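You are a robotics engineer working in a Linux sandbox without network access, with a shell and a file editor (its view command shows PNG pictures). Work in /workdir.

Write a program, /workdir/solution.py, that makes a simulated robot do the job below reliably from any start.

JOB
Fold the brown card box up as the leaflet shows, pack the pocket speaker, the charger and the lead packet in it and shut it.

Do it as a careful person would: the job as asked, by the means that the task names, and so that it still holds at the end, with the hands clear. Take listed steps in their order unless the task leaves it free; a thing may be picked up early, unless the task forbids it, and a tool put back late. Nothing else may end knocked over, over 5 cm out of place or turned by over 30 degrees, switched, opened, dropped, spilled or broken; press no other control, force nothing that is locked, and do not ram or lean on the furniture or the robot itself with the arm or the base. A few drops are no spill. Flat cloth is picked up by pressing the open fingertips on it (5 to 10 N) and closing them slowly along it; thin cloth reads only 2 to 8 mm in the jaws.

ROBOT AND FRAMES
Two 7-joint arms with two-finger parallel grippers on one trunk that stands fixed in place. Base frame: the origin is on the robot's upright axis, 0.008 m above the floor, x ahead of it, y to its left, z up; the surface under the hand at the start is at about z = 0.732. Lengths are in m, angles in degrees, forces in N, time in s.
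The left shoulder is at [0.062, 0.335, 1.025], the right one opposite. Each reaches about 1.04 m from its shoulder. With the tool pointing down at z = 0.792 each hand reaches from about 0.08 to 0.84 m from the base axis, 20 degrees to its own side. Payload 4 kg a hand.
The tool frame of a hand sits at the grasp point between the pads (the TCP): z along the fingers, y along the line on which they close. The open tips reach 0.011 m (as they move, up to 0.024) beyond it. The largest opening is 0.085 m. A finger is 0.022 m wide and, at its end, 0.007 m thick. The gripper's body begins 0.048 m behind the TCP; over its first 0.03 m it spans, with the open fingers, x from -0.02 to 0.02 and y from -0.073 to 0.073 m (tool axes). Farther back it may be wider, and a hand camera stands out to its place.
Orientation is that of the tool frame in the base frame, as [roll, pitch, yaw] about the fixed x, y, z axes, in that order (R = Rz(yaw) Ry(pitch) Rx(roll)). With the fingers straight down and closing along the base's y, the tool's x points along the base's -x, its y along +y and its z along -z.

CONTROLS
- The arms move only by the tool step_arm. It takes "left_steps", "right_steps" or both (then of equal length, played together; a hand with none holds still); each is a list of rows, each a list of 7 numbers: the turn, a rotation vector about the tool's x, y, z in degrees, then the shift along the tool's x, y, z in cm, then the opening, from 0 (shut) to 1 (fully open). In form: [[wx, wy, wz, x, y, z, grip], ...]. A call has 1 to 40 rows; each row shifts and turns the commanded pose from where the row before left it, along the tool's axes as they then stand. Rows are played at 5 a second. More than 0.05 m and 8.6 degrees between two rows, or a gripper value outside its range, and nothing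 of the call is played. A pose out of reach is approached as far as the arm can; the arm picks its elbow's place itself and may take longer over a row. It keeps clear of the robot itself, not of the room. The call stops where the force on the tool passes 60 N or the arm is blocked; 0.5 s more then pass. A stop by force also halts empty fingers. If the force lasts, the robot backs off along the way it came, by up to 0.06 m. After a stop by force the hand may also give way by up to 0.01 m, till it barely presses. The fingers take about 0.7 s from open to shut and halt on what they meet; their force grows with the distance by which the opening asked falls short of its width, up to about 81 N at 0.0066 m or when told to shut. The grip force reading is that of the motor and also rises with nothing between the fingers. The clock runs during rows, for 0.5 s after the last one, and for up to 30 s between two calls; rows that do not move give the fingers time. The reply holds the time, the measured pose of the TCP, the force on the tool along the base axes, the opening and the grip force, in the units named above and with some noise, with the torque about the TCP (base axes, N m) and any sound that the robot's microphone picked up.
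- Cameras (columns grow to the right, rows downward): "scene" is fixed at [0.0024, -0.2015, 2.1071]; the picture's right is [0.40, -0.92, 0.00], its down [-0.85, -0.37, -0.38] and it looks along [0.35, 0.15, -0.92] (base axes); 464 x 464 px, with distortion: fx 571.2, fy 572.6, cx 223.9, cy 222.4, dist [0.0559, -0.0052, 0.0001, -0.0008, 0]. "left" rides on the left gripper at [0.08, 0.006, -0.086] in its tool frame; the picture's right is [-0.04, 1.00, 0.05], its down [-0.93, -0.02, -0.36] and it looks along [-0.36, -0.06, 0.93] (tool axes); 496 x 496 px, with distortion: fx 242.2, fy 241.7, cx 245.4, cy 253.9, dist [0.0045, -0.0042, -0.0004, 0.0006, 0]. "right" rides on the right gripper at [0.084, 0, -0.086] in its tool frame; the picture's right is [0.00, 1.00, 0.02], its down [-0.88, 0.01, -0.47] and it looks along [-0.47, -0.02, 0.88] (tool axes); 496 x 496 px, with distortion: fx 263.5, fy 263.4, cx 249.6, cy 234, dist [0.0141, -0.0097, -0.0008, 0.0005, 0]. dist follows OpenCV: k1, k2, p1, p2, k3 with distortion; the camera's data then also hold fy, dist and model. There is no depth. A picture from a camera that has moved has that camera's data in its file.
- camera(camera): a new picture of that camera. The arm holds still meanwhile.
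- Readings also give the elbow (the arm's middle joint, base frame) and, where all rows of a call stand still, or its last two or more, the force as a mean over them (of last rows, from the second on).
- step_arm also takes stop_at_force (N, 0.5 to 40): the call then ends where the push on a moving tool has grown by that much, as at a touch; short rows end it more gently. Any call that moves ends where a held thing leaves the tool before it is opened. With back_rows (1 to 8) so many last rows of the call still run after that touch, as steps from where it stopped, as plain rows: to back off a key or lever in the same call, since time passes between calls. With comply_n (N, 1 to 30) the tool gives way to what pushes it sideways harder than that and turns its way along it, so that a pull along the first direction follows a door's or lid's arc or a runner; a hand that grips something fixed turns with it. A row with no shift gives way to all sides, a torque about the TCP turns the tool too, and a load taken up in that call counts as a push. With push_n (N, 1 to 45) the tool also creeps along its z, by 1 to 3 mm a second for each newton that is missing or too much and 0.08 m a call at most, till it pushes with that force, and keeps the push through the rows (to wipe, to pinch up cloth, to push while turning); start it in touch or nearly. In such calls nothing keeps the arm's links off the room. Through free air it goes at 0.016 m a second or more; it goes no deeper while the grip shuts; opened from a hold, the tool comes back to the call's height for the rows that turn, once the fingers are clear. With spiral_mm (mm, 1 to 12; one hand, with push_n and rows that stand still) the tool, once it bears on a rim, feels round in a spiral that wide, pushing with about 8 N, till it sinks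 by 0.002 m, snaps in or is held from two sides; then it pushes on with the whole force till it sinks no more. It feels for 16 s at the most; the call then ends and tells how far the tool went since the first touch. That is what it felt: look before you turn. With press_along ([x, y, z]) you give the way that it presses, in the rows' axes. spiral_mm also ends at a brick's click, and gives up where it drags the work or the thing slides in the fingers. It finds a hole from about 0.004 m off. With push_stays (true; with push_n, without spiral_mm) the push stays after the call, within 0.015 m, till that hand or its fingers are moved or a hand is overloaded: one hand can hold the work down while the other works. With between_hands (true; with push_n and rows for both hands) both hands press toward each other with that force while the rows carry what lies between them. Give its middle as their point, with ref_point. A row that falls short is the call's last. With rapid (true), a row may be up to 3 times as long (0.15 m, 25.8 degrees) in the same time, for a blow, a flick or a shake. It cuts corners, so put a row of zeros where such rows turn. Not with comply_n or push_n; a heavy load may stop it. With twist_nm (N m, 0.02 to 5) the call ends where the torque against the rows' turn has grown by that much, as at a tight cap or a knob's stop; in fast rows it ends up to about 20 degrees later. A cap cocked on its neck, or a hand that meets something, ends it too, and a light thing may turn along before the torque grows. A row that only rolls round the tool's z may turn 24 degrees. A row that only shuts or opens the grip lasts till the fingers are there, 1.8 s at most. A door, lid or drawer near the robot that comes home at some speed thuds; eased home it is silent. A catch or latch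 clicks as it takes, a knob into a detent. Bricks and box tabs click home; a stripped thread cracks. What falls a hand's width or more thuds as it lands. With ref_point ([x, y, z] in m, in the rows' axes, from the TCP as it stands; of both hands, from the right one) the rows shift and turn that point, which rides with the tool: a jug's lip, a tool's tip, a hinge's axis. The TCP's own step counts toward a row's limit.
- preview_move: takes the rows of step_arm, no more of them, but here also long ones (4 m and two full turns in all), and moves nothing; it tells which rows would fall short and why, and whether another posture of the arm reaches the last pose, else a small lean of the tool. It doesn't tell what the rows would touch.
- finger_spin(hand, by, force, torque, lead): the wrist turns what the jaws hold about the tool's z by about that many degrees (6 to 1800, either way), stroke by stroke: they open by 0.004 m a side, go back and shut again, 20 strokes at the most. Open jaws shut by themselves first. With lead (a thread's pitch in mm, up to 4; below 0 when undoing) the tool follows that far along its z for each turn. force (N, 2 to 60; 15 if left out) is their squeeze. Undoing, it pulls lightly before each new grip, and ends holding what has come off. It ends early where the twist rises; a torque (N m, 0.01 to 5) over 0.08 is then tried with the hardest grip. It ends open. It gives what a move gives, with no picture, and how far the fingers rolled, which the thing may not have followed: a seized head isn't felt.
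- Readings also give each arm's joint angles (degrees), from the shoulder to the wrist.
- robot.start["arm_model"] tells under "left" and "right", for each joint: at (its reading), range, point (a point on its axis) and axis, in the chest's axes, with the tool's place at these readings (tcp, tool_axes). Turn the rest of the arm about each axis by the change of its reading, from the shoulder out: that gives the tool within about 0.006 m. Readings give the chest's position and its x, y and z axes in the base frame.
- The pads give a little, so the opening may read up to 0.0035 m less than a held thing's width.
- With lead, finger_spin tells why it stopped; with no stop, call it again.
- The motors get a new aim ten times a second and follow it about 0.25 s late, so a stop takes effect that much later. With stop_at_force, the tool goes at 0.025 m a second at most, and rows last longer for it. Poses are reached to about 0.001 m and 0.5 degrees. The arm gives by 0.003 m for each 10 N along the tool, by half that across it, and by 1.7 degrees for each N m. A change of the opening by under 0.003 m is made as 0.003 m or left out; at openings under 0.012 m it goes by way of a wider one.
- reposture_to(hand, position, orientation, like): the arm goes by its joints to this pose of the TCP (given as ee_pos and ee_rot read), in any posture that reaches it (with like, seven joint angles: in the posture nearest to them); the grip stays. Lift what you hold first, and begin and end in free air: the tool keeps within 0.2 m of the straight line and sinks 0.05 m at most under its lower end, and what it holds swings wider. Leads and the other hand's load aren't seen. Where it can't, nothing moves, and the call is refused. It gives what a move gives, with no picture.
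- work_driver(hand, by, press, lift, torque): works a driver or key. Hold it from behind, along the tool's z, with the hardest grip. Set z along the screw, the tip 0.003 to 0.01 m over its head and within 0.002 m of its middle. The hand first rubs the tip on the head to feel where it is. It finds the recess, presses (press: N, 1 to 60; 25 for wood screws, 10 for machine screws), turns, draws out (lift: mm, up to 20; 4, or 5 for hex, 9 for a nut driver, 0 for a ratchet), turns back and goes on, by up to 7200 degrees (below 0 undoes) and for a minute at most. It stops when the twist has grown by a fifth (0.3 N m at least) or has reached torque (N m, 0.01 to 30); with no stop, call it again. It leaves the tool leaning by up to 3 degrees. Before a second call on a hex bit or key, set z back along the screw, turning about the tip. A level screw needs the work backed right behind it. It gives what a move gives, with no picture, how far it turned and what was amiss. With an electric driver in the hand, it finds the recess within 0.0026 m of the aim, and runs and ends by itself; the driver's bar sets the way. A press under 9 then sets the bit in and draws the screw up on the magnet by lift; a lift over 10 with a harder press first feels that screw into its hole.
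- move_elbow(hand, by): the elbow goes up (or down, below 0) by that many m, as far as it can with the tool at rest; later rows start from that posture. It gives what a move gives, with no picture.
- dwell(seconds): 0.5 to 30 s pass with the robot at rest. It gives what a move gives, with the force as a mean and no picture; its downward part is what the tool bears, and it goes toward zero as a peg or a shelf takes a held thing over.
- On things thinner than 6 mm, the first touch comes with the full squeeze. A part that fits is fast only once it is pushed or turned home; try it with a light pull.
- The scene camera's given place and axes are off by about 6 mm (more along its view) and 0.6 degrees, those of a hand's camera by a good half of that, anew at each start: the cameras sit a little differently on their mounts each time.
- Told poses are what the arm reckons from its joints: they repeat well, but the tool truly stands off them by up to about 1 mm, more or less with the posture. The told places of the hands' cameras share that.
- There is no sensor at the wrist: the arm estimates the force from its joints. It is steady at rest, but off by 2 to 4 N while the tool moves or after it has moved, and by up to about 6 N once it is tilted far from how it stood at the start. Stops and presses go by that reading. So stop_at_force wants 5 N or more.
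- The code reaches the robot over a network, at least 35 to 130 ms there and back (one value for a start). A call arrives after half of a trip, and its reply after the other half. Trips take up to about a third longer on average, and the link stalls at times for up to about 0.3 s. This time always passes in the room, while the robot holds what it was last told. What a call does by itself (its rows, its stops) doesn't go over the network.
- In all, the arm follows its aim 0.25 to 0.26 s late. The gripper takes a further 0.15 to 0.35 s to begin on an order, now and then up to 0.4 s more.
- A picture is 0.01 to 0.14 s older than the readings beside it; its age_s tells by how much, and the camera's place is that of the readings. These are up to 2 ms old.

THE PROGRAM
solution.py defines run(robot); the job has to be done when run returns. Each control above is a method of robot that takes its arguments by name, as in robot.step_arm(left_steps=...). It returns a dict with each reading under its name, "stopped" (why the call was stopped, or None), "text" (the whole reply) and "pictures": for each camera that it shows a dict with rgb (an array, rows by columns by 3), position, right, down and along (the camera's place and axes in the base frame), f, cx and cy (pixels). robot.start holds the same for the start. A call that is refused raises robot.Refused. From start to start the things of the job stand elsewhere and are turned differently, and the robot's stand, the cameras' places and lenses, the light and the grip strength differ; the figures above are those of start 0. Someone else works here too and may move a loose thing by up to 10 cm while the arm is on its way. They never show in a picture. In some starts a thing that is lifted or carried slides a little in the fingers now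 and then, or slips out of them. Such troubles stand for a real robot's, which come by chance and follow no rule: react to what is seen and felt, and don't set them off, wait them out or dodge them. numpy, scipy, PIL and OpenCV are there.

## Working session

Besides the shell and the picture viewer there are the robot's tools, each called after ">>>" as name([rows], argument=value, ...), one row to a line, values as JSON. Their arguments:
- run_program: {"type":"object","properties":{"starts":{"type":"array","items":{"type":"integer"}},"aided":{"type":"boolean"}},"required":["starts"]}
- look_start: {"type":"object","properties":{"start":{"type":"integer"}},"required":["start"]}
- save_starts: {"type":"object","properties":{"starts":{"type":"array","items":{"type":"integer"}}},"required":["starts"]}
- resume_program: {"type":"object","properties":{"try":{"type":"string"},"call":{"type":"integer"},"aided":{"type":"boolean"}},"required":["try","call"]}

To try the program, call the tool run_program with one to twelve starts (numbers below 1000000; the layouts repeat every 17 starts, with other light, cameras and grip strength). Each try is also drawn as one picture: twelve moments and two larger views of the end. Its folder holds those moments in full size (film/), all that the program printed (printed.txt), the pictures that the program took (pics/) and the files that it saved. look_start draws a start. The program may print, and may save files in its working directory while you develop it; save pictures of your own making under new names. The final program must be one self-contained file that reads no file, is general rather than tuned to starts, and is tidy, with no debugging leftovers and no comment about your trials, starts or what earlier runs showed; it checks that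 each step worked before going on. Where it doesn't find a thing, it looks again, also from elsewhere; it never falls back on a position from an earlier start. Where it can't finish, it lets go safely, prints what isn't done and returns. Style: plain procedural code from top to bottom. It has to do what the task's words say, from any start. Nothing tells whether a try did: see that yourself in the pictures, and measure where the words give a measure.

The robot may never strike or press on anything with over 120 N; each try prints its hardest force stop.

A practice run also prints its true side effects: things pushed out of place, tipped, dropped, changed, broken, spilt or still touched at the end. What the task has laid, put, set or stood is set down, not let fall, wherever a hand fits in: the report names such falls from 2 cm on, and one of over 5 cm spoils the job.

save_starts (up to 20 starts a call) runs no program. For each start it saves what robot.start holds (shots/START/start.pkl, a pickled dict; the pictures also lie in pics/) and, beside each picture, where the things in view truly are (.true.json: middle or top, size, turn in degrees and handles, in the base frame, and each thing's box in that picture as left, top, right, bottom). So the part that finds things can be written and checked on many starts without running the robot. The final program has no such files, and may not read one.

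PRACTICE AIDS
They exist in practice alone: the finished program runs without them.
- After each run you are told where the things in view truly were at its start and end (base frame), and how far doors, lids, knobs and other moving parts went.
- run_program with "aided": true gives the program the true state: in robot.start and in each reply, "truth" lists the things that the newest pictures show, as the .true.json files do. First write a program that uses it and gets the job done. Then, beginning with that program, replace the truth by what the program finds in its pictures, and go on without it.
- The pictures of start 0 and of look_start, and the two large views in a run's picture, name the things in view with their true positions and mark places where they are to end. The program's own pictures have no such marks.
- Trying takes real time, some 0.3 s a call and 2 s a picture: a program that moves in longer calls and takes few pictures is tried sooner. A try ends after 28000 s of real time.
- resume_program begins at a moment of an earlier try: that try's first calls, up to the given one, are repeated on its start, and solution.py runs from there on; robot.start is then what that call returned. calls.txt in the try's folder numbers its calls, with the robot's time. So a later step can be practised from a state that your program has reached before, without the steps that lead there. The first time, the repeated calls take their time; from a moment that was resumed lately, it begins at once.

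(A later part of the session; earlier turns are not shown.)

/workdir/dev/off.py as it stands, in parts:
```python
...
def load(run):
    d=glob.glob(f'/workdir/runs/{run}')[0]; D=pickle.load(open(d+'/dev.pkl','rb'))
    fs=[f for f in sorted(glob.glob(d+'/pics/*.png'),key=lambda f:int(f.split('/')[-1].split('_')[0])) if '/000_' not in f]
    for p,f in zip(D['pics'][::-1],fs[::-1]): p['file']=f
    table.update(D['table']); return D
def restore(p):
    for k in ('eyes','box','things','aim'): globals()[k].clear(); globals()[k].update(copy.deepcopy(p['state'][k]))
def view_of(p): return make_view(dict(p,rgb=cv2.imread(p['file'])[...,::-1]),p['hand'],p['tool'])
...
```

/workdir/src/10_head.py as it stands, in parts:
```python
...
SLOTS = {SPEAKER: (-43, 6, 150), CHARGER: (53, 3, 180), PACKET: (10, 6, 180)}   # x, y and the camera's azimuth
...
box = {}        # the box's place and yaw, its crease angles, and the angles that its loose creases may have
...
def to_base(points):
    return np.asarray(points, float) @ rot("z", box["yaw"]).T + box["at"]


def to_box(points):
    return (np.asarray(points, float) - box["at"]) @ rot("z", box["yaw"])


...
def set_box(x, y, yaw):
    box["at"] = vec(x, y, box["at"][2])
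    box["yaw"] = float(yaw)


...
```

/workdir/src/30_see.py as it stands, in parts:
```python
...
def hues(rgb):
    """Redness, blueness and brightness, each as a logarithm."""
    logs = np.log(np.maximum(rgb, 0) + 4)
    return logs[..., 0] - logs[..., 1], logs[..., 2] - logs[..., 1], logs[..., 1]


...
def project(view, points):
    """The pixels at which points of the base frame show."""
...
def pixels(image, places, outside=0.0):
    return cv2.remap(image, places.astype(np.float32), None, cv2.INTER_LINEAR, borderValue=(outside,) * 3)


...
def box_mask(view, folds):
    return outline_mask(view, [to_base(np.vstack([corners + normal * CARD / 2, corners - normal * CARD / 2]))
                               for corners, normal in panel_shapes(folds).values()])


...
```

```bash
cd /workdir && cat src/10_head.py; head -5 runs/086_start175/calls.txt; ls runs/086_start175/pics | grep png | tail -60 | tr '\n' ' '; echo; ls runs/086_start180/pics | grep png | tail -60 | tr '\n' ' '
```

```text
"""Fold the card box, pack the speaker, the charger and the lead packet, and shut it.

Lengths are in mm and angles in degrees. The box frame has its origin on the table under the
middle of the box's base, x toward its right side, y toward its lid and z up.
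"""
import contextlib
import itertools
import re

import cv2
import numpy as np
from scipy import ndimage
from scipy.optimize import least_squares
from scipy.spatial.transform import Rotation


class Trouble(Exception):
    """A step has not worked."""


LEFT, RIGHT = "left", "right"
HANDS = (LEFT, RIGHT)
SIDE = {LEFT: -1, RIGHT: 1}
OTHER = {LEFT: RIGHT, RIGHT: LEFT}
SHOULDER = {LEFT: np.array([62.0, 335, 1025]), RIGHT: np.array([62.0, -335, 1025])}
WRIST_NEAREST, WRIST_REACH = 260.0, 720.0   # from the shoulder
WRIST_HEIGHT = 333.0  # over the fingertips
TRIES = 6
OPEN = 85.0
CARD = 3.0
MOVED = 0.12    # the share of bare table in the box's place that shows it to have been moved
GREENS = (-0.09, -0.15, -0.22)  # rednesses under which a pixel counts as table: in glare, and with a colour cast
CLEAR = 190.0   # the height at which the fingertips pass over the box
SPEAKER, CHARGER, PACKET = THINGS = ("pocket speaker", "charger", "lead packet")
THING_HEIGHT = 20.0
GRIP_HEIGHT, CARRY_HEIGHT = 7.0, 64.0   # of the fingertips, on a lying thing and over the box's walls
GRIPS = {SPEAKER: (2.8, 10), CHARGER: (2.8, 10), PACKET: (0.9, 1.3)}   # the jaws' bite and force; the packet crushes
SLOTS = {SPEAKER: (-43, 6, 150), CHARGER: (53, 3, 180), PACKET: (10, 6, 180)}   # x, y and the camera's azimuth


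def mirrored(outline):
    return [(-x, y) for x, y in reversed(outline)]


def symmetric(half):
    return half + mirrored(half)


# Each panel of the flat blank: the panel it hangs on, the way it points, its crease's distance
# from the middle and its anticlockwise outline.
PANELS = {
    "base": (None, (0, 1), 0, symmetric([(86.5, -56.5), (86.5, 56.5)])),
    "front wall": ("base", (0, -1), 56.5, symmetric([(88.2, -101.9), (88.2, -56.5)])),
    "wall top": ("front wall", (0, -1), 101.9, symmetric([(83.4, -108.5), (83.4, -101.9)])),
    "inner wall": ("wall top", (0, -1), 108.5, symmetric(
        [(29.5, -151), (33, -154), (63, -154), (66.5, -151), (81, -151), (83.8, -108.5)])),
    "back wall": ("base", (0, 1), 56.5, symmetric([(86, 56.5), (86, 101.6)])),
    "lid": ("back wall", (0, 1), 101.6, symmetric([(81.9, 101.6), (81.9, 204.7)])),
    "flap": ("lid", (0, 1), 204.7, symmetric([(76.3, 204.7), (64.8, 240.3)])),
}
for flank, turned in ((RIGHT, list), (LEFT, mirrored)):
    PANELS[flank + " side"] = ("base", (SIDE[flank], 0), 86.5, turned(
        [(86.5, -53.2), (131.4, -53.2), (131.4, 53.2), (86.5, 53.2)]))
    PANELS[flank + " front ear"] = (flank + " side", (0, -1), 53.2, turned(
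        [(90, -53.2), (90, -111), (119.7, -111), (129.5, -91.5), (129.5, -53.2)]))
    PANELS[flank + " back ear"] = (flank + " side", (0, 1), 53.2, turned(
        [(90, 53.2), (129.5, 53.2), (129.5, 85), (119.7, 104.8), (90, 104.8)]))
    PANELS[flank + " wing"] = ("lid", (SIDE[flank], 0), 81.9, turned(
        [(81.9, 107.5), (93, 111.3), (103.3, 121.5), (118.3, 147), (118.3, 183), (81.9, 196.8)]))

BLANK_MIDDLE = (0, 44, 0)
WALLS = (86, 55)        # how far the walls stand from the middle
NOTCH = (115, 113.5)    # where a fingertip fits between a back ear and a wing
# Outlines in the box frame: the flat blank, what the fingers need of the table, and what the hands need over it.
BLANK = symmetric([(0, -154), (81, -154), (105, -125), (131, -95), (131, -30), (131, 30), (131, 90), (125, 140),
                   (118, 185), (92, 213), (65, 241), (0, 241)])
FINGER_ROOM = symmetric([(20, -180), (85, -155), (142, -105), (165, -15), (165, 15), (142, 100), (120, 185), (65, 241)])
HAND_ROOM = [(240, -110), (270, -30), (300, 30), (300, 90), (270, 130), (230, 170), (170, 180), (120, 200), (70, 245),
             (0, 265), (-70, 265), (-140, 255), (-280, 230), (-350, 215)]
MAP_MIDDLE, MAP_REACH, MAP_STEP = np.array([500, 0]), 700, 5

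link = {}       # the robot
reading = {}    # its newest readings
aim = {}        # each hand's commanded TCP, tool axes and opening
eyes = {}       # each hand camera's white balance and mounting error
box = {}        # the box's place and yaw, its crease angles, and the angles that its loose creases may have
table = {}      # maps of the room that the table leaves
things = {}     # the things that lie on the table, as last seen


# ---------------------------------------------------------------- geometry

def vec(*values):
    return np.array(values, float)


def sin(angle):
    return np.sin(np.radians(angle))


def cos(angle):
    return np.cos(np.radians(angle))


def wrap(angle, middle=0, period=360):
    return (angle - middle + period / 2) % period - period / 2 + middle


def rot(axis, angle):
    return Rotation.from_euler(axis, angle, degrees=True).as_matrix()


def to_base(points):
    return np.asarray(points, float) @ rot("z", box["yaw"]).T + box["at"]


def to_box(points):
    return (np.asarray(points, float) - box["at"]) @ rot("z", box["yaw"])


def box_pose():
    return vec(*box["at"][:2], box["yaw"])


def set_box(x, y, yaw):
    box["at"] = vec(x, y, box["at"][2])
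    box["yaw"] = float(yaw)


def panel_poses(folds):
    """Each panel's turn and shift from the flat blank to the given crease angles."""
    poses = {}
    for name, (parent, way, distance, _) in PANELS.items():
        turn = Rotation.from_rotvec(vec(way[1], -way[0], 0) * np.radians(folds[name])).as_matrix()
        crease = vec(way[0] * distance, way[1] * distance, CARD / 2)
        axes, shift = poses.get(parent, (np.eye(3), np.zeros(3)))
        poses[name] = axes @ turn, axes @ (crease - turn @ crease) + shift
    return poses


def folded(panels, points):
    """Where points of the flat blank, each on the panel of a given number, now are in the base frame."""
    axes, shifts = map(np.array, zip(*panel_poses(box["folds"]).values()))
    return to_base(np.einsum("nij,nj->ni", axes[panels], points) + shifts[panels])


def panel_shapes(folds):
    """Each panel's corners and normal in the box frame."""
    poses = panel_poses(folds)
    return {name: (np.array([(x, y, CARD / 2) for x, y in panel[3]]) @ poses[name][0].T + poses[name][1],
                   poses[name][0][:, 2]) for name, panel in PANELS.items()}


1 1.1 s step_arm
2 8.7 s reposture_to
3 17.7 s reposture_to
4 20.0 s step_arm
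5 20.1 s camera
481_left.png 482_right.png 484_left.png 485_right.png 487_left.png 488_right.png 491_left.png 492_right.png 495_left.png 496_right.png 498_left.png 499_right.png 501_left.png 502_right.png 504_left.png 505_right.png 507_left.png 508_right.png 510_left.png 511_right.png 514_left.png 515_right.png 517_left.png 518_right.png 521_left.png 522_right.png 525_left.png 526_right.png 528_left.png 529_right.png 531_left.png 532_right.png 534_left.png 535_right.png 537_left.png 538_right.png 540_left.png 541_right.png 543_left.png 544_right.png 547_left.png 548_right.png 551_left.png 552_right.png 555_left.png 556_right.png 558_left.png 559_right.png 561_left.png 562_right.png 564_left.png 565_right.png 567_left.png 568_right.png 570_left.png 571_right.png 573_left.png 574_right.png 576_left.png 577_right.png 
468_left.png 469_right.png 471_left.png 472_right.png 474_left.png 475_right.png 478_left.png 479_right.png 483_left.png 484_right.png 486_left.png 487_right.png 489_left.png 490_right.png 492_left.png 493_right.png 495_left.png 496_right.png 498_left.png 499_right.png 501_left.png 502_right.png 504_left.png 505_right.png 508_left.png 509_right.png 512_left.png 513_right.png 516_left.png 517_right.png 519_left.png 520_right.png 522_left.png 523_right.png 525_left.png 526_right.png 528_left.png 529_right.png 531_left.png 532_right.png 534_left.png 535_right.png 538_left.png 539_right.png 542_left.png 543_right.png 545_left.png 546_right.png 548_left.png 549_right.png 552_left.png 553_right.png 555_left.png 556_right.png 558_left.png 559_right.png 561_left.png 562_right.png 564_left.png 565_right.png 
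```

```bash
cd /workdir && for r in 175 180; do ls runs/086_start$r/pics | grep png | tail -90 | head -32 | tr '\n' ' '; echo; done; cat src/30_see.py | head -330
```

```text
431_left.png 432_right.png 435_left.png 436_right.png 438_left.png 439_right.png 441_left.png 442_right.png 444_left.png 445_right.png 447_left.png 448_right.png 451_left.png 452_right.png 454_left.png 455_right.png 457_left.png 458_right.png 461_left.png 462_right.png 465_left.png 466_right.png 468_left.png 469_right.png 471_left.png 472_right.png 474_left.png 475_right.png 477_left.png 478_right.png 481_left.png 482_right.png 
418_left.png 419_right.png 423_left.png 424_right.png 426_left.png 427_right.png 429_left.png 430_right.png 432_left.png 433_right.png 435_left.png 436_right.png 438_left.png 439_right.png 441_left.png 442_right.png 444_left.png 445_right.png 448_left.png 449_right.png 453_left.png 454_right.png 456_left.png 457_right.png 459_left.png 460_right.png 462_left.png 463_right.png 465_left.png 466_right.png 468_left.png 469_right.png 
# ---------------------------------------------------------------- pictures

def make_view(picture, hand, tool):
    """A hand camera's picture, white-balanced on the grey fingers, with its geometry."""
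    view = {"hand": hand, "tool": tool, "size": picture["rgb"].shape[0], "told": np.array(picture["position"]) * 1000,
            "axes": np.array([picture["right"], picture["down"], picture["along"]]),
            "focal": vec(picture["f"], picture.get("fy", picture["f"])), "middle": vec(picture["cx"], picture["cy"]),
            "dist": picture.get("dist", np.zeros(5)), "rgb": picture["rgb"].astype(np.float32)}
    view["fingers"] = finger_mask(view)
    if eyes[hand]["gain"] is None:
        grey = np.median(view["rgb"][ndimage.binary_erosion(view["fingers"], iterations=14)], axis=0) + 1
        eyes[hand]["gain"] = np.clip(grey[1] / grey, 0.75, 1.3).astype(np.float32)
    view["rgb"] = np.minimum(view["rgb"] * eyes[hand]["gain"], 255 * eyes[hand]["gain"].min())
    red, blue, _ = hues(cv2.GaussianBlur(view["rgb"], (0, 0), 1))
    brown = (red > 0.03) & (red - blue > 0.18) & (red - blue < 0.55 + 3 * red)
    view["card"] = (brown.astype(np.float32) - (red < GREENS[0])) * ~view["fingers"]
    view["red"] = red
    return view


def hues(rgb):
    """Redness, blueness and brightness, each as a logarithm."""
    logs = np.log(np.maximum(rgb, 0) + 4)
    return logs[..., 0] - logs[..., 1], logs[..., 2] - logs[..., 1], logs[..., 1]


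def camera_place(view):
    return view["told"] + eyes[view["hand"]]["error"][:3] @ view["axes"]


def project(view, points):
    """The pixels at which points of the base frame show."""
    axes = Rotation.from_rotvec(eyes[view["hand"]]["error"][3:], degrees=True).as_matrix() @ view["axes"]
    local = (points - camera_place(view)) @ axes.T
    depth = np.maximum(local[..., 2], 5)
    x, y = local[..., 0] / depth, local[..., 1] / depth
    k1, k2, p1, p2 = view["dist"][:4]
    r2 = np.minimum(x * x + y * y, 3)
    radial = 1 + k1 * r2 + k2 * r2 * r2 + 2 * (p1 * y + p2 * x)
    return np.stack([x * radial + p2 * r2, y * radial + p1 * r2], axis=-1) * view["focal"] + view["middle"]


def pixels(image, places, outside=0.0):
    return cv2.remap(image, places.astype(np.float32), None, cv2.INTER_LINEAR, borderValue=(outside,) * 3)


def outline_mask(view, solids):
    """The pixels that convex solids cover, each given by its corners in the base frame."""
    mask = np.zeros((view["size"], view["size"]), np.uint8)
    for corners in solids:
        hull = cv2.convexHull(np.round(project(view, corners) * 16).astype(np.int32))
        cv2.fillConvexPoly(mask, hull, 1, shift=4)
    return mask > 0


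def finger_mask(view):
    """The pixels that the camera's own gripper covers."""
    place, axes, width = view["tool"]
    tip, gap = tip_length(width), width / 2
    parts = [(11, [(gap, tip), (gap + 13, tip - 5), (gap + 14, tip - 47), (gap, tip - 47)]),
             (17, [(gap + 2, tip - 40), (gap + 31, tip - 40), (66 + gap / 4, -63), (60, -80), (7, -80)]),
             (21, [(0, -45), (22, -45), (45, -70), (0, -80)])]
    solids = [np.array([(x, way * y, z) for x in (-half, half) for y, z in profile]) @ axes.T + place
              for half, profile in parts for way in (-1, 1)]
    return ndimage.binary_dilation(outline_mask(view, solids), iterations=8)


def ground(middle, reach, step, height=0.0):
    """A square grid of points at a height over the table; rows run along x and columns along y."""
    offsets = np.arange(-reach, reach + step / 2, step)
    x, y = np.meshgrid(middle[0] + offsets, middle[1] + offsets, indexing="ij")
    return np.dstack([x, y, np.full_like(x, box["at"][2] + height, float)])


def box_mask(view, folds):
    return outline_mask(view, [to_base(np.vstack([corners + normal * CARD / 2, corners - normal * CARD / 2]))
                               for corners, normal in panel_shapes(folds).values()])


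# ---------------------------------------------------------------- finding the box

def search_box(views, middle, reach, yaws):
    """Put the box where its outline matches the card in the pictures best."""
    step, half = 5, 300
    best = (-np.inf, *box["at"][:2], box["yaw"])
    maps = [pixels(view["card"], project(view, ground(middle, reach + half, step))) for view in views]
    for yaw in yaws:
        set_box(*middle[:2], yaw)
        score = 0
        for view, seen in zip(views, maps):
            eye = camera_place(view) - box["at"]
            shape = np.zeros((2 * half // step + 1,) * 2, np.float32)
            for corners, _ in panel_shapes(box["folds"]).values():
                corners = to_base(corners) - box["at"]
                shadow = eye + (corners - eye) * eye[2] / np.maximum(eye[2] - corners[:, 2:], 20)
                cv2.fillPoly(shape, [np.round((shadow[:, 1::-1] + half) / step * 16).astype(np.int32)], 1, shift=4)
            near = cv2.dilate(shape, np.ones((9, 9)))
            score = score + cv2.matchTemplate(seen, 2 * shape - near, cv2.TM_CCORR)
        row, column = np.unravel_index(score.argmax(), score.shape)
        best = max(best, (score.max(), middle[0] - reach + row * step, middle[1] - reach + column * step, yaw))
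    set_box(*best[1:])


def search_fold(views, panel, angles):
    """Set a crease to the angle at which the box covers the card in the pictures best."""
    def score(angle):
        folds = {**box["folds"], panel: angle}
        covered = [view["card"][box_mask(view, folds) & ~view["fingers"]] for view in views]
        return sum(card.sum() - 0.5 * np.sum(card == 0) for card in covered) - abs(angle - box["folds"][panel])

    box["folds"][panel] = float(max(angles, key=score))


def outline_points(view):
    """Points along the box's outline in a picture: their panels, flat places, pixels and outward ways."""
    panels, points, alongs, outs = [], [], [], []
    for index, (name, (axes, shift)) in enumerate(panel_poses(box["folds"]).items()):
        eye = (to_box(camera_place(view)) - shift) @ axes
        corners = np.array([(x, y, CARD / 2) for x, y in PANELS[name][3]])
        for start, end in zip(corners, np.roll(corners, -1, axis=0)):
            length = np.linalg.norm(end - start)
            along = (end - start) / length
            out = vec(along[1], -along[0], 0)
            face = vec(0, 0, -np.sign((eye - start) @ out * (eye - start)[2]))
            for distance in np.arange(length / 2 % 3, length, 3):
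                panels.append(index)
                points.append(start + along * distance + face * CARD / 2)
                alongs.append(along)
                outs.append(out + face)
    panels, points = np.array(panels), np.array(points)
    places, ahead, outside = (project(view, folded(panels, points + step)) for step in (0, alongs, outs))
    ways = (ahead - places)[:, ::-1] * (1, -1)
    ways *= np.sign((ways * (outside - places)).sum(axis=1, keepdims=True))
    ways /= np.linalg.norm(ways, axis=1, keepdims=True) + 1e-9
    covered = (box_mask(view, box["folds"]) | view["fingers"]).astype(np.float32)
    free = pixels(covered, places[:, None] + ways[:, None] * vec(2.5, 4, 6, 8)[:, None], 1).max(axis=1) < 0.5
    return panels[free], points[free], places[free], ways[free]


def find_edges(view, span):
    """The outline's points, each moved to the nearest edge of card within a span, and which of them have one."""
    panels, points, places, ways = outline_points(view)
    if not len(points):
        return panels, points, places, ways, np.zeros(0, bool)
    offsets = np.arange(-span - 3, span + 3.1, 0.25)
    lines = places[:, None] + ways[:, None] * offsets[:, None]
    card = pixels(view["card"], lines)
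    fall = -ndimage.gaussian_filter1d(pixels(view["rgb"], lines)[..., 0], 3, axis=1, order=1)[:, 12:-12]
    fall *= (card[:, :-24] > 0.5) & (card[:, 24:] < -0.5)
    places = places + ways * offsets[12 + fall.argmax(axis=1), None]
    return panels, points, places, ways, fall.max(axis=1) > 0.3


def fit_box(views, loose=(), calibrate=False):
    """Fit the box's pose, its loose creases and, if asked, the cameras' mounting errors to the pictures.

    Gives the share of the outline that then lies on an edge.
    """
    def misses(values):
        set_box(*values[:3])
        box["folds"].update(zip(loose, values[3:]))
        for hand, error in zip(HANDS, values[3 + len(loose):].reshape(-1, 6)):
            eyes[hand]["error"] = error
        return np.concatenate([((project(view, folded(panels, points)) - places) * ways).sum(axis=1)[found]
                               for view, (panels, points, places, ways, found) in zip(views, edges)])

    start = vec(*box_pose(), *[box["folds"][panel] for panel in loose], *np.zeros(12 * calibrate))
    weights = vec(0.05, 0.05, 0.1, *[0.15] * len(loose), *[0.6, 0.6, 0.6, 5, 5, 5] * 2 * calibrate)
    leeway = vec(*[np.inf] * 3, *[12] * len(loose), *[np.inf] * 12 * calibrate)
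    values = start
    for span in (14, 8, 4, 2.5):
        edges = [find_edges(view, span) for view in views]
        values = least_squares(lambda trial: np.append(misses(trial), (trial - start) * weights), values,
                               bounds=(start - leeway, start + leeway), loss="cauchy", f_scale=span / 3, max_nfev=12).x
        close = np.abs(misses(values)) < 1.5
    return close.sum() / max(60, sum(len(edge[0]) for edge in edges))


def locate_box(views):
    """Measure the box's pose and its loose creases, searching around where it was. Tells whether it was found."""
    pose, folds = box_pose(), dict(box["folds"])
    halfway = {panel: np.median(angles) for panel, angles in box["loose"].items()}
    results = []
    for guess, searches in (({}, [(0, 0)]), ({}, [(130, 40)]), (halfway, [(150, 40), (40, 10)]),
                            ({}, [(250, 180), (40, 10)])):
        box["folds"].update(guess)
        for reach, turn in searches:
            if reach:
                search_box(views, box_pose(), reach, box["yaw"] + np.arange(-turn, turn + 1, 5))
            for panel, angles in box["loose"].items():
                search_fold(views, panel, angles)
        results.append((fit_box(views, list(box["loose"])), box_pose(), box["folds"]))
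        set_box(*pose)
        box["folds"] = dict(folds)
        if results[-1][0] > 0.75:
            break
    share, pose, folds = max(results, key=lambda result: result[0])
    if share > 0.45:
        set_box(*pose)
        box["folds"] = folds
    return share > 0.45
```

```bash
cd /workdir && grep -n camera runs/086_start175/calls.txt | awk '{print $1}' | cut -d: -f1 | tr '\n' ' ' | tail -c 900; echo; ls runs/086_start175/pics | grep png | awk -F_ '$1>330 && $1<432' | tr '\n' ' '; echo;  ls runs/086_start180/pics | grep png | awk -F_ '$1>320 && $1<420' | tr '\n' ' '; sed -n 330,480p src/30_see.py | head -0; grep -n "^def " src/30_see.py src/50_survey.py src/40_table.py src/20_move.py
```

```text
5 6 8 9 11 12 17 18 21 22 25 27 41 45 47 67 70 71 73 74 82 83 85 86 95 96 98 99 101 102 114 115 117 118 120 121 133 134 136 137 139 140 153 154 156 157 159 160 173 174 176 177 179 180 214 215 217 218 220 221 239 240 254 255 275 276 278 279 282 284 300 305 306 308 309 312 314 326 331 332 334 335 338 340 370 375 376 378 379 382 383 386 387 389 390 392 393 395 396 398 399 401 402 404 405 407 408 411 412 415 416 418 419 421 422 424 425 427 428 430 431 433 434 436 437 440 441 444 445 447 448 450 451 453 454 456 457 459 460 462 463 465 466 469 470 473 474 476 477 479 480 482 483 485 486 488 489 491 492 494 495 498 499 502 503 505 506 508 509 511 512 514 515 517 518 520 521 523 524 
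346_left.png 351_left.png 352_right.png 354_left.png 355_right.png 358_left.png 360_left.png 373_left.png 378_left.png 379_right.png 381_left.png 382_right.png 385_right.png 387_right.png 418_right.png 424_left.png 425_right.png 427_left.png 428_right.png 431_left.png 
323_left.png 325_left.png 340_left.png 345_left.png 346_right.png 348_left.png 349_right.png 352_left.png 354_left.png 367_left.png 372_left.png 373_right.png 375_left.png 376_right.png 379_right.png 381_right.png 406_right.png 411_left.png 412_right.png 414_left.png 415_right.png 418_left.png 419_right.png src/30_see.py:3:def make_view(picture, hand, tool):
src/30_see.py:21:def hues(rgb):
src/30_see.py:27:def camera_place(view):
src/30_see.py:31:def project(view, points):
src/30_see.py:43:def pixels(image, places, outside=0.0):
src/30_see.py:47:def outline_mask(view, solids):
src/30_see.py:56:def finger_mask(view):
src/30_see.py:68:def ground(middle, reach, step, height=0.0):
src/30_see.py:75:def box_mask(view, folds):
src/30_see.py:82:def search_box(views, middle, reach, yaws):
src/30_see.py:104:def search_fold(views, panel, angles):
src/30_see.py:114:def outline_points(view):
src/30_see.py:140:def find_edges(view, span):
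src/30_see.py:154:def fit_box(views, loose=(), calibrate=False):
src/30_see.py:179:def locate_box(views):
src/50_survey.py:3:def look(hands=HANDS):
src/50_survey.py:7:def look_from(poses):
src/50_survey.py:12:def overview(shift=0):
src/50_survey.py:20:def over_box(hand, shift=(0, 0), height=CLEAR):
src/50_survey.py:25:def at_rest(hand):
src/50_survey.py:29:def take_posture():
src/50_survey.py:39:def feel_table():
src/50_survey.py:55:def survey():
src/50_survey.py:73:def look_at_box(shift):
src/50_survey.py:77:def inspect_box():
src/50_survey.py:88:def expect(angles, loose=None):
src/50_survey.py:97:def check_folds(panels, least):
src/50_survey.py:105:def bare_share(hands):
src/50_survey.py:119:def check_place():
src/50_survey.py:124:def persist(step, *arguments):
src/40_table.py:3:def classify_blob(top, foot, rgb, grid):
src/40_table.py:38:def things_in(view, middle, reach):
src/40_table.py:64:def find_things(views, middle, reach):
src/40_table.py:74:def signed_distance(mask):
src/40_table.py:79:def map_cells(points):
src/40_table.py:83:def room(kind, points):
src/40_table.py:90:def placed(points, poses):
src/40_table.py:97:def swept(outline, poses):
src/40_table.py:105:def map_table(views):
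src/40_table.py:139:def lack(have, want):
src/40_table.py:144:def reach_left(hand, places, height):
src/40_table.py:150:def plan_work_pose():
src/40_table.py:161:def plan_route(goal):
src/40_table.py:186:def plan_parking(near, hand, taken):
src/40_table.py:198:def plan_grip(name, hand):
src/20_move.py:3:def ask(control, **arguments):
src/20_move.py:14:def wait(seconds):
src/20_move.py:18:def opening(hand):
src/20_move.py:22:def tool_pose(hand):
src/20_move.py:27:def tip_length(width):
src/20_move.py:32:def fingertips(hand):
src/20_move.py:38:def deflection(hand):
src/20_move.py:43:def pointing(camera, lean=0, toward=0):
src/20_move.py:48:def azimuth(hand, axes):
src/20_move.py:53:def waypoint(point, axes, width=0, step=40, offset=(0, 0, 0)):
src/20_move.py:58:def spot(point, axes, width=0, step=40, offset=(0, 0, 0)):
src/20_move.py:63:def above(place, height, axes, width=0, step=40):
src/20_move.py:68:def shifted(pose, shift, step=40):
src/20_move.py:73:def within_reach(hand, pose):
src/20_move.py:87:def turn_between(first, second):
src/20_move.py:91:def stretch(starts, ends):
src/20_move.py:109:def rows_along(poses):
src/20_move.py:114:def anchor(hands, share=1.0):
src/20_move.py:122:def move(paths, touch=None, holding=False):
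src/20_move.py:152:def glide(paths, holding=False):
src/20_move.py:158:def set_jaws(hand, width):
src/20_move.py:162:def bear_down(hand, force):
src/20_move.py:168:def check_grip(hand, layers, what):
src/20_move.py:175:def outward(hand):
src/20_move.py:180:def raise_hands(height):
src/20_move.py:188:def let_go():
```

```bash
cd /workdir && cat > tmp/m.py <<'E'
import sys,cv2,numpy as np
ims=[]
for a in sys.argv[1:]:
    r,fs=a.split(':')
    for f in fs.split(','):
        im=cv2.imread(f'runs/{r}/pics/{f}.png'); im=cv2.resize(im[100:400,100:400],(450,450),interpolation=cv2.INTER_CUBIC); cv2.putText(im,f,(5,20),0,0.6,(0,255,255),2); ims.append(im)
while len(ims)%3: ims.append(ims[0]*0)
cv2.imwrite('tmp/b.png',np.vstack([np.hstack(ims[i:i+3]) for i in range(0,len(ims),3)]))
E
python3 tmp/m.py 086_start175:424_left,425_right,428_right 086_start180:411_left,412_right,415_right; sed -n 1,72p src/40_table.py; sed -n 73,150p src/50_survey.py
```

```text
# ---------------------------------------------------------------- finding the things and the free table

def classify_blob(top, foot, rgb, grid):
    """Which of the things a blob is, if any: its name, middle, width, length and heading."""
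    def band(inner, outer):
        return (distance > inner) & (distance <= outer)

    def step(values, first, second):
        return np.median(values[first]) - np.median(values[second])

    red, blue, light = hues(rgb)
    distance = ndimage.distance_transform_edt(~top) - ndimage.distance_transform_edt(top)
    inside, rim, around = band(-5, -2), band(1, 3), band(6, 8)
    points = grid[top][:, :2]
    radii = np.linalg.norm(grid[band(-1.1, 0)][:, :2] - points.mean(axis=0), axis=1)
    yellow = np.mean(blue[top] < -0.35)
    cell = np.linalg.norm(grid[0, 1] - grid[0, 0])
    greyer = step(red, inside, rim)
    distinct = greyer > 0.2 or step(light, rim, around) > 0.25
    if 13 < radii.mean() < 28 and radii.std() < 0.06 * radii.mean() and yellow < 0.05 and distinct:
        grille = (distance <= 3) & (red > np.median(red[rim]) + greyer / 2)
        across = 2 * np.sqrt(grille.sum() / np.pi) * cell / 0.78
        return {"name": SPEAKER, "at": points.mean(axis=0), "width": across, "length": across, "heading": None}
    if foot.sum() < 100:
        return None
    middle, sides, heading = cv2.minAreaRect(grid[foot][:, :2].astype(np.float32))
    width, length = sorted(sides)
    thing = {"at": vec(*middle), "width": width, "length": length, "heading": heading + 90 * (sides[0] < sides[1])}
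    if not 26 < width < 46 or foot.sum() * cell ** 2 < 0.8 * width * length:
        return None
    if yellow > 0.1 and 48 < length < 74:
        return dict(thing, name=PACKET)
    if yellow < 0.03 and max(1.12 * width, 37) < length < 56 and step(light, inside, rim) > max(0.5 - greyer, 0):
        return dict(thing, name=CHARGER)
    return None


def things_in(view, middle, reach):
    """The things that a picture shows whole within reach of a point, cut loose from what they touch at a corner."""
    own_card = (view["card"] > 0) & ndimage.binary_dilation(box_mask(view, box["folds"]), iterations=3)
    grid = ground(middle, reach, 1.5, THING_HEIGHT)
    places, under = project(view, grid), project(view, ground(middle, reach, 1.5, CARD))
    rgb = pixels(view["rgb"], places)
    found = []
    for neck, green in itertools.product((5, 15), GREENS):
        odd = ((view["red"] >= green) & ~own_card | view["fingers"]).astype(np.float32)
        tops = cv2.morphologyEx((pixels(odd, places, 1) > 0.5).astype(np.uint8), cv2.MORPH_OPEN,
                                cv2.getStructuringElement(cv2.MORPH_ELLIPSE, (neck, neck)))
        feet = pixels(odd, under) > 0.5
        labels, _ = ndimage.label(tops)
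        for label, window in enumerate(ndimage.find_objects(labels), 1):
            if not all(14 < part.stop - part.start < 70 for part in window):
                continue
            window = tuple(slice(max(part.start - 8, 0), part.stop + 8) for part in window)
            top = ndimage.binary_opening(ndimage.binary_fill_holes(labels[window] == label), iterations=3)
            foot = ndimage.binary_fill_holes(top & feet[window])
            thing = top.any() and classify_blob(top, foot, rgb[window], grid[window])
            if thing and all(np.linalg.norm(thing["at"] - other["at"]) > 25 for other in found):
                eye = camera_place(view) - vec(*thing["at"], box["at"][2])
                found.append(dict(thing, slant=np.linalg.norm(eye) ** 2 / eye[2]))
    return found


def find_things(views, middle, reach):
    """Each thing as the nearest and steepest picture shows it; of two alike, the one nearer to the middle."""
    found = {}
    for thing in sorted((thing for view in views for thing in things_in(view, middle, reach)),
                        key=lambda thing: thing["slant"] + 3 * np.linalg.norm(thing["at"] - middle[:2])):
        if all(np.linalg.norm(thing["at"] - other["at"]) > 25 for other in found.values()):
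            found.setdefault(thing["name"], thing)
    return found

def look_at_box(shift):
    return look_from({hand: over_box(hand, shift, CLEAR + np.linalg.norm(shift)) for hand in HANDS})


def inspect_box():
    """Look at the box from above, measure where and how it lies, and note the things beside it."""
    raise_hands(CLEAR - 60)
    for shift in ((0, 0), (-50, 0), (0, 70), (0, -70)):
        views = look_at_box(shift)
        if locate_box(views):
            things.update(find_things(views, box["at"], 350))
            return views
    raise Trouble("the box is not to be seen")


def expect(angles, loose=None):
    """Note the angles that creases should now have, and the angles among which to search for them."""
    box["folds"].update(angles)
    for panel in angles:
        box["loose"].pop(panel, None)
        if loose is not None:
            box["loose"][panel] = loose


def check_folds(panels, least):
    views = inspect_box()
    for panel in panels:
        search_fold(views, panel, box["folds"][panel] + np.arange(-12, 13, 3))
        if box["folds"][panel] < least:
            raise Trouble(f"the {panel} is not folded")


def bare_share(hands):
    """How much of the box's place shows bare table in new pictures.

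    The speaker is as green as the table, so its place in the box and what a hand may hold are left out.
    """
    block = np.mgrid[-36:37:72, -36:37:72, -30:1:30].reshape(3, -1).T
    packed = to_base(block + (*SLOTS[SPEAKER][:2], 30))
    seen = []
    for view in look(hands):
        left_out = view["fingers"] | outline_mask(view, [view["tool"][0] + 1.1 * block, packed])
        seen.extend(view["card"][box_mask(view, box["folds"]) & ~left_out])
    return np.sum(np.array(seen) < 0) / max(len(seen), 5000)


def check_place():
    if bare_share(HANDS) > MOVED:
        raise Trouble("the box is not where it was")


def persist(step, *arguments):
    """Do a step; after a trouble let go and try it again, a few times."""
    for tries_left in reversed(range(TRIES)):
        try:
            return step(*arguments)
        except Trouble as trouble:
            if not tries_left:
                raise
            print(f"{trouble}; trying again")
            let_go()
```

View /workdir/tmp/b.png

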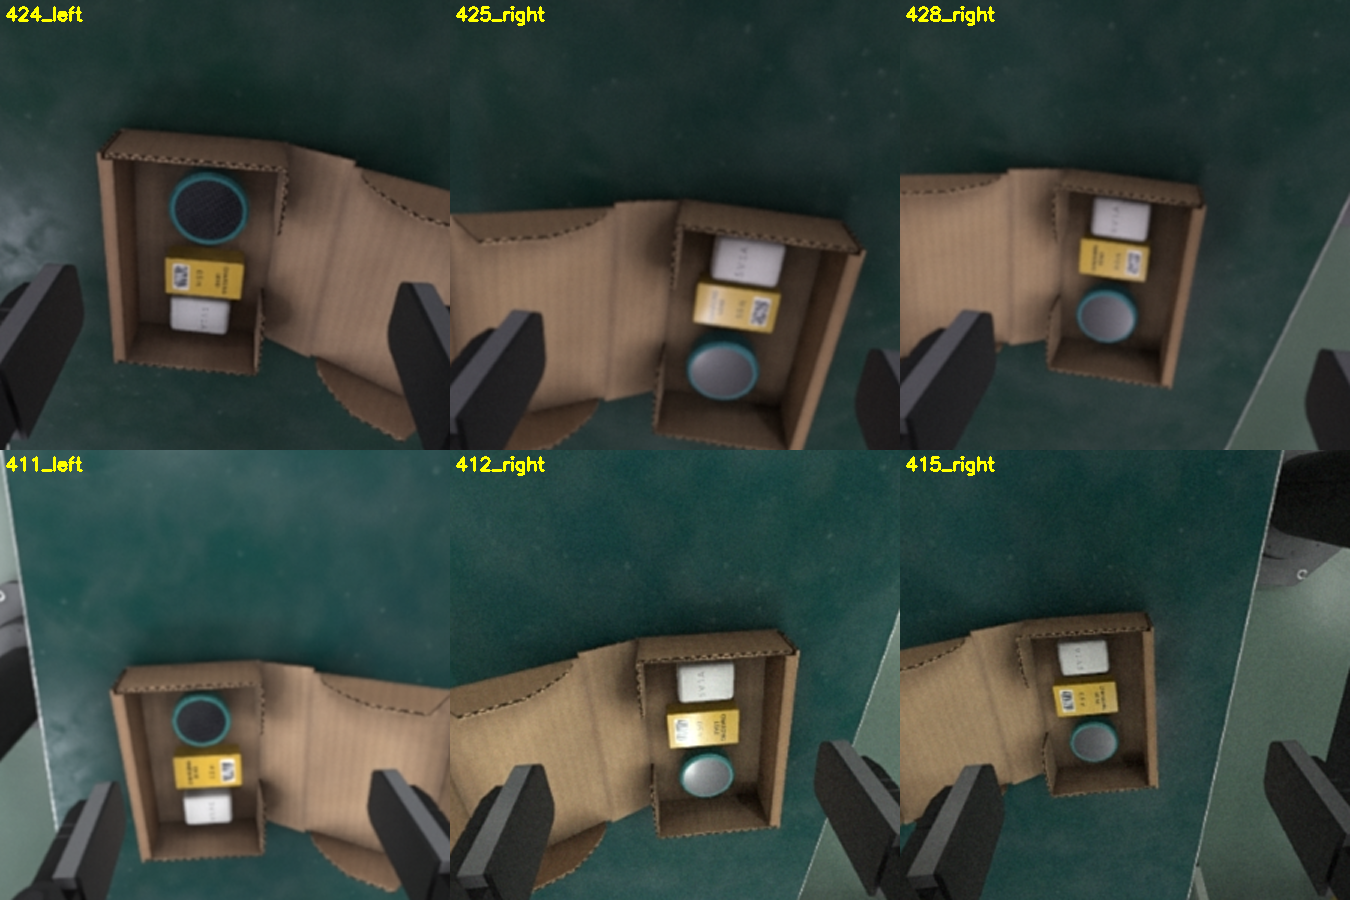

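```bash
cd /workdir && cat tmp/reg.py; cat dev/wrap.py | head -90; cat runs/086_start175/pics/424_left.json | head -c 900
```

```text
exec(open('dev/off.py').read())
from multiprocessing import Pool
from collections import Counter
import os
cv2.setNumThreads(1)
CAST=float(os.environ.get('CAST',0))
def job(run):
    D=load(run); C=Counter(); bad=[]; S0=D['states'][1]; miss=[]; E=[]
    for p in D['pics'][:125]:
        if not p['tag'].startswith(('overview','hover','look_at','survey')) or p['step']>10: continue
        restore(p)
        if p['step']==0: restore(dict(state=S0))
        if eyes[p['hand']]['gain'] is not None: eyes[p['hand']]['gain']=eyes[p['hand']]['gain']*np.float32([1+CAST,1,1-CAST])
        v=view_of(p); hov=p['tag'].startswith('hover'); got=set()
        for t in things_in(v,*((p['tool'][0],170) if hov else (MAP_MIDDLE,600))):
            T=p['truth'].get(t['name']); ok=T and np.linalg.norm(t['at']-np.array(T['centre'][:2])*1000)<15
            if ok and t['name'] in got: continue
            C[t['name'][:3],bool(ok)]+=1
            if ok:
                got.add(t['name'])
                if hov and p['tool'][0][2]-box['at'][2]<80 and np.linalg.norm(t['at']-p['tool'][0][:2])<20: E.append((np.linalg.norm(t['at']-np.array(T['centre'][:2])*1000),t['length']-max(T['size'][:2])*1000))
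            else: bad.append((run[:3]+run[9:],p['call'],t['name'][:3],*t['at'].round(),round(t['width']),round(t['length'])))
        for n in THINGS:
            T=p['truth'].get(n)
            if hov and T and n not in got and np.linalg.norm(np.array(T['centre'][:2])*1000-p['tool'][0][:2])<20: miss.append(f"{run[9:]}:{p['call']}{n[:3]}")
    return C,bad,miss,E
runs=[r.split('/')[-1] for pre in sys.argv[1:] for r in sorted(glob.glob(f'runs/{pre}*'))]
with Pool(2) as P: R=P.map(job,runs)
print(sorted(sum((r[0] for r in R),Counter()).items())); print(*[' '.join(map(str,b)) for r in R for b in r[1][:2]][:24],sep='; '); print('miss',sum(len(r[2]) for r in R),[m for r in R for m in r[2][:2]][:30])
E=np.array([e for r in R for e in r[3]]); print('pos',np.percentile(E[:,0],[50,95,100]),'len',np.percentile(E[:,1],[0,5,50,95,100]))


# ================= development wrapper
import pickle, copy, base64, sys, time, traceback
np.set_printoptions(suppress=True, linewidth=200, precision=1)
DEV = {"calls": 0, "truth": {}, "pics": [], "states": []}
_ask, _locate, _move, _find, _fit, _persist = ask, locate_box, move, find_things, fit_box, persist
def _short(n): return ''.join(w[0] for w in n.upper().split()) if ' ' in n else n.upper()[:3]
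def _state(): return copy.deepcopy(dict(aim=aim, eyes=eyes, box=box, things=things))
def _caller():
    f = sys._getframe(2)
    while f.f_code.co_name in ('glide', 'look', 'look_from', '<listcomp>', 'carry', 'wait'): f = f.f_back
    return f"{f.f_code.co_name}:{f.f_lineno}"
def ask(control, **kw):
    DEV["calls"] += 1
    r = _ask(control, **kw)
    for t in r.get("truth") or []: DEV["truth"][t["name"].replace("brown card box ", "").replace("lid wing", "wing").replace("lid flap", "flap")] = t
    extra = [l for l in r['text'].split('\n') if not l.startswith(('clock', 'left_', 'right_', 'chest', 'left joints', 'right joints', 'taken', 'head', 'stops so far')) and 'as much as was asked' not in l]
    for h in HANDS:
        if np.linalg.norm(r.get(h + '_force', 0)) > 47: extra.append(f"FORCE {h} {r[h + '_force']} step {DEV.get('step')}")
    if extra: print('>>', DEV["calls"], extra)
    if control == "camera":
        p = dict(r["pictures"][kw["camera"]]); p.pop("rgb")
        DEV["pics"].append(dict(p, hand=kw["camera"], tool=tool_pose(kw["camera"]) if kw["camera"] in HANDS else None, call=DEV["calls"], tag=_caller(), step=DEV.get("step"), state=_state(), truth=dict(DEV["truth"])))
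    return r
def _f(v): return ' '.join(f'{x:.0f}' for x in v)
def _tb():
    b = DEV["truth"].get("brown card box")
    return f"err[{' '.join(f'{x:.1f}' for x in to_box(np.array(b['centre']) * 1000) - (0, 0, 1.5))} {wrap(b['yaw'] - box['yaw']):.1f}] t{b['tilt']}" if b else ''
def _tf(): return ' '.join(f"{_short(n)}{DEV['truth'][n]['now']:.0f}" for n in PANELS if n in DEV['truth'] and abs(DEV['truth'][n].get('now', 0)) > 0.5)
def move(paths, **kw):
    tag = _caller()
    try: return _move(paths, **kw)
    finally:
        s = f". {DEV['calls']} {reading['clock']:.0f} {tag}"
        for h in [*paths] + [h for h in HANDS if h not in paths and np.linalg.norm(reading[h + '_force']) > 10]:
            R = rot('z', -box['yaw'])
            s += f" {h[0].upper()}[{_f(fingertips(h))}] e[{_f(R @ (aim[h][0] - tool_pose(h)[0]))}] F[{_f(R @ np.array(reading[h + '_force']))}] w{opening(h):.1f}/{reading[h + '_grasp_force']:.0f}"
        print(s, '|', _tf(), _tb())
def fit_box(*a, **k):
    DEV["share"] = _fit(*a, **k); DEV.setdefault("shares", []).append(round(float(DEV["share"]), 2)); return DEV["share"]
def locate_box(views):
    DEV["shares"] = []; t = time.process_time(); ok = _locate(views); T = DEV["truth"]
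    print(f"LOC {DEV['calls']} {DEV['shares']} {_f(box_pose())} {_tb()}", ' '.join(f"{_short(n)}{box['folds'][n]:.0f}" + (f"/{T[n]['now']:.0f}" if n in T else '') for n in PANELS if n in box['loose'] or n in T and abs(T[n]['now'] - box['folds'][n]) > 11), f"{time.process_time() - t:.1f}s")
    if "brown card box" in T and T["brown card box"]['centre'][2] < 0.5: raise RuntimeError('box on floor')
    if CHEAT and "brown card box" in T:
        b = T["brown card box"]
        if not ok or np.linalg.norm(to_box(np.array(b['centre']) * 1000)[:2]) > 4: set_box(b['centre'][0] * 1000, b['centre'][1] * 1000, b['yaw']); print('CHEAT pose')
        for n in box["loose"]:
            if n not in T: continue
            now = T[n]['now'] + (T['wall top']['now'] - box['folds']['wall top'] if n == 'inner wall' and 'wall top' in T else 0)
            if abs(now - box['folds'][n]) > 14: box['folds'][n] = now; print('CHEAT', n)
        return True
    return ok
_bare = bare_share
def bare_share(h):
    r = _bare(h); print(f"BARE {DEV['step']} {r:.2f}"); return r
def find_things(*a):
    F = _find(*a); s = f"THG {DEV['calls']}"
    for n, x in F.items():
        T = DEV["truth"].get(n); s += f" | {n[:3]} {_f(x['at'])} {x['width']:.0f}x{x['length']:.0f}"
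        if T: s += ' e %.1f %.1f l%.1f a%.0f' % (*(x['at'] - np.array(T['centre'][:2]) * 1000), x['length'] - T['size'][1] * 1000, 0 if x['heading'] is None else wrap(x['heading'] - T['yaw'] - 90, 0, 180))
    print(s); return F
def persist(step, *a):
    DEV["step"] = [j[1:] for j in ALL].index((step, *a))
    print(f"== step {DEV['step']} {step.__name__} {a} call {DEV['calls']} t={reading['clock']:.0f}")
    DEV["states"].append(dict(_state(), step=DEV["step"], call=DEV["calls"]))
    return _persist(step, *a)
_begin, _run, ALL = begin, run, list(JOB)
def begin(robot):
    _begin(robot)
    if RESUME:
        import zlib
        S = min(pickle.loads(zlib.decompress(base64.b64decode(RESUME))), key=lambda S: sum(np.linalg.norm(S["aim"][h][0] - aim[h][0]) for h in HANDS)); DEV["calls"] = S["call"]
        for k in ("aim", "eyes", "box", "things", "table"): globals()[k].update(S[k])
        for k in table: table[k] = table[k].astype(float)
def run(robot):
    JOB[:] = ALL[FIRST:LAST]
    try: _run(robot)
    except Exception: print(traceback.format_exc())
    finally:
        DEV["states"].append(dict(_state(), step=DEV.get("step", 0) + 1, call=DEV["calls"]))
        pickle.dump(dict(DEV, table=table), open("dev.pkl", "wb"))
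        print("END", DEV['calls'], f"t={reading['clock']:.0f}", _tf(), _tb()); print(' ' * 3000)
{"position": [0.5099, 0.218, 1.0175], "right": [0.9976, 0.0123, -0.0691], "down": [0.0445, -0.872, 0.4876], "along": [-0.0543, -0.4895, -0.8704], "f": 291.2, "cx": 247.0, "cy": 242.3, "fy": 291.4, "dist": [-0.0115, 0.0122, -0.001, 0.0009, 0], "model": "radial", "age_s": 0.132}
```

```bash
cd /workdir && cat dev/off.py; cat > tmp/pk.py <<'E'
exec(open('dev/off.py').read())
from multiprocessing import Pool
cv2.setNumThreads(1)
def job(run):
    try: D=load(run)
    except Exception: return []
    out=[]
    for p in D['pics']:
        if not p['tag'].startswith('look_at') or p['step'] not in (8,9,10): continue
        restore(p); 
        b=p['truth'].get('brown card box')
        if not b: continue
        set_box(b['centre'][0]*1000,b['centre'][1]*1000,b['yaw'])
        v=view_of(p)
        H=np.dstack(hues(cv2.GaussianBlur(v['rgb'],(0,0),1)))
        own=(v['card']>0)&box_mask(v,box['folds'])
        if own.sum()<100: continue
        ref=np.median(H[own],axis=0)
        for n in THINGS:
            x,y,_=SLOTS[n]
            pts=to_base(np.mgrid[x - 10:x + 11:4, y - 14:y + 15:4, 22:23].reshape(3, 1, -1).T)
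            pl=project(v,pts)
            d=[np.linalg.norm(to_box(np.array(p['truth'][m]['centre'])*1000)[:2]-(x,y)) if m in p['truth'] else 999 for m in THINGS]
            there=d[THINGS.index(n)]<8
            if not there and min(d)<38: continue
            h=pixels(H,pl).reshape(-1,3)-ref
            out.append((run,p['call'],n,there,np.mean(pixels(v['card'],pl,1)>0.5),h,np.mean(pixels(v['fingers'].astype(np.float32),pl,1))))
    return out
runs=[r.split('/')[-1] for pre in sys.argv[1:] for r in sorted(glob.glob(f'runs/{pre}*'))]
with Pool(2) as P: R=sum(P.map(job,runs),[])
pickle.dump(R,open('tmp/pk.pkl','wb')); print(len(R),len({r[0] for r in R}))
E
time python3 tmp/pk.py 06 07 081 083
```

```text
import pickle,glob,time,sys
for f in sorted(glob.glob('/workdir/src/*.py')): exec(compile(open(f).read(),f,'exec'))
np.set_printoptions(suppress=True,precision=2,linewidth=200)
def survey_data(f):
    D=pickle.load(open(f,'rb'))
    for h in HANDS: eyes[h]=dict(gain=None,error=np.zeros(6))
    V={}
    for p in D['pics']: V.setdefault(p['tag'],[]).append(make_view(p,p['hand'],(*p['tool'],85)))
    box.update(at=vec(0,0,np.mean(D['z'])),yaw=0,folds=dict.fromkeys(PANELS,0.),loose={})
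    return D,V
SV=sorted(glob.glob('/workdir/runs/*/survey.pkl'))
def calibrated(f):
    D,V=survey_data(f); c=pickle.load(open('/workdir/tmp/cal.pkl','rb'))[f]; box.update(at=c[0]['at'],yaw=c[0]['yaw'])
    for h in HANDS: eyes[h]['error']=c[1][h]
    return D,V
import copy
def load(run):
    d=glob.glob(f'/workdir/runs/{run}')[0]; D=pickle.load(open(d+'/dev.pkl','rb'))
    fs=[f for f in sorted(glob.glob(d+'/pics/*.png'),key=lambda f:int(f.split('/')[-1].split('_')[0])) if '/000_' not in f]
    for p,f in zip(D['pics'][::-1],fs[::-1]): p['file']=f
    table.update(D['table']); return D
def restore(p):
    for k in ('eyes','box','things','aim'): globals()[k].clear(); globals()[k].update(copy.deepcopy(p['state'][k]))
def view_of(p): return make_view(dict(p,rgb=cv2.imread(p['file'])[...,::-1]),p['hand'],p['tool'])
def draw(v,size=400,gain=1.3):
    im=(v['rgb']*gain).clip(0,255).astype(np.uint8)
    for c,_ in panel_shapes(box['folds']).values(): cv2.polylines(im,[np.round(project(v,to_base(c))*16).astype(np.int32)],True,(255,0,255),1,cv2.LINE_AA,4)
    return cv2.resize(im,(size,size),interpolation=cv2.INTER_AREA)
def show(ims,cols=4):
    ims=ims+[ims[0]*0]*(-len(ims)%cols); cv2.imwrite('/workdir/tmp/b.png',np.vstack([np.hstack(ims[k:k+cols]) for k in range(0,len(ims),cols)])[...,::-1])
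1650 47
real	0m6.520s
user	0m10.320s
sys	0m0.806s
```

```bash
cd /workdir && cat > tmp/pk2.py <<'E'
import pickle,numpy as np,cv2
np.set_printoptions(precision=2,suppress=True,linewidth=200)
R=pickle.load(open('tmp/pk.pkl','rb'))
for n in ('pocket speaker','charger','lead packet'):
    for there in (False,True):
        S=[r for r in R if r[2]==n and r[3]==there]
        P=[0,1,5,50,95,99,100]
        print(n,there,len(S),'fing',np.percentile([r[6] for r in S],[99,100]))
        print('   card',np.percentile([r[4] for r in S],P))
        for k,l in enumerate(('red','blue','light')): print('   ',l,np.percentile([np.median(r[5][:,k]) for r in S],P))
        print('    dist',np.percentile([np.median(np.hypot(r[5][:,0],r[5][:,1])) for r in S],P))
def H(f):
    l=np.log(cv2.GaussianBlur(cv2.imread(f)[...,::-1].astype(np.float32),(0,0),1)+4); return np.dstack([l[...,0]-l[...,1],l[...,2]-l[...,1],l[...,1]])
for f,(x,y),(cx,cy) in (('175/pics/424_left',(205,275),(330,260)),('175/pics/425_right',(737-450,307),(130,300)),('180/pics/411_left',(208,772-450),(330,310)),('180/pics/412_right',(703-450,728-450),(120,310))):
    h=H('runs/086_start'+f+'.png'); x,y,cx,cy=[int(100+v/1.5) for v in (x,y,cx,cy)]
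    d=h[y-8:y+9,x-12:x+13].reshape(-1,3)-np.median(h[cy-8:cy+9,cx-8:cx+9].reshape(-1,3),axis=0); print(f,np.median(d,axis=0))
E
python3 tmp/pk2.py
```

```text
pocket speaker False 98 fing [0. 0.]
   card [1. 1. 1. 1. 1. 1. 1.]
    red [-0.03 -0.02 -0.01 -0.    0.01  0.01  0.01]
    blue [-0.01 -0.01 -0.    0.01  0.05  0.06  0.06]
    light [-0.29 -0.23 -0.15  0.    0.19  0.21  0.26]
    dist [0.   0.   0.01 0.01 0.05 0.06 0.06]
pocket speaker True 452 fing [0. 0.]
   card [0. 0. 0. 0. 0. 0. 0.]
    red [-0.28 -0.28 -0.27 -0.2  -0.15 -0.14 -0.14]
    blue [0.23 0.24 0.27 0.34 0.41 0.46 0.47]
    light [-1.12 -1.01 -0.87 -0.5   0.48  0.7   0.75]
    dist [0.28 0.3  0.32 0.39 0.48 0.51 0.52]
charger False 284 fing [0. 0.]
   card [1. 1. 1. 1. 1. 1. 1.]
    red [-0.02 -0.02 -0.01  0.    0.02  0.03  0.05]
    blue [-0.05 -0.03 -0.02  0.01  0.04  0.05  0.06]
    light [-0.62 -0.58 -0.52 -0.16  0.1   0.19  0.25]
    dist [0.01 0.01 0.01 0.02 0.05 0.07 0.07]
charger True 266 fing [0. 0.]
   card [0. 0. 0. 0. 0. 0. 0.]
    red [-0.24 -0.23 -0.21 -0.18 -0.13 -0.13 -0.12]
    blue [0.19 0.2  0.21 0.26 0.32 0.36 0.4 ]
    light [0.4  0.42 0.57 0.75 0.9  0.98 1.06]
    dist [0.25 0.26 0.27 0.31 0.38 0.41 0.45]
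lead packet False 468 fing [0. 0.]
   card [0.85 0.9  0.92 1.   1.   1.   1.  ]
    red [-0.04 -0.04 -0.02 -0.    0.01  0.01  0.01]
    blue [-0.02 -0.01 -0.01  0.    0.05  0.06  0.07]
    light [-0.3  -0.24 -0.16  0.04  0.23  0.27  0.36]
    dist [0.   0.01 0.01 0.01 0.06 0.07 0.07]
lead packet True 82 fing [0. 0.]
   card [0.   0.   0.02 0.19 0.92 0.94 0.94]
    red [-0.22 -0.2  -0.15 -0.04  0.02  0.02  0.03]
    blue [-1.49 -1.24 -1.05 -0.6   0.03  0.14  0.23]
    light [0.23 0.29 0.43 0.63 0.86 1.   1.14]
    dist [0.12 0.14 0.16 0.6  1.05 1.24 1.49]
175/pics/424_left [ 0.01 -0.63  0.24]
175/pics/425_right [-0.05 -0.13  0.34]
180/pics/411_left [ 0.01 -0.64  0.24]
180/pics/412_right [-0.09 -0.02  0.45]
```

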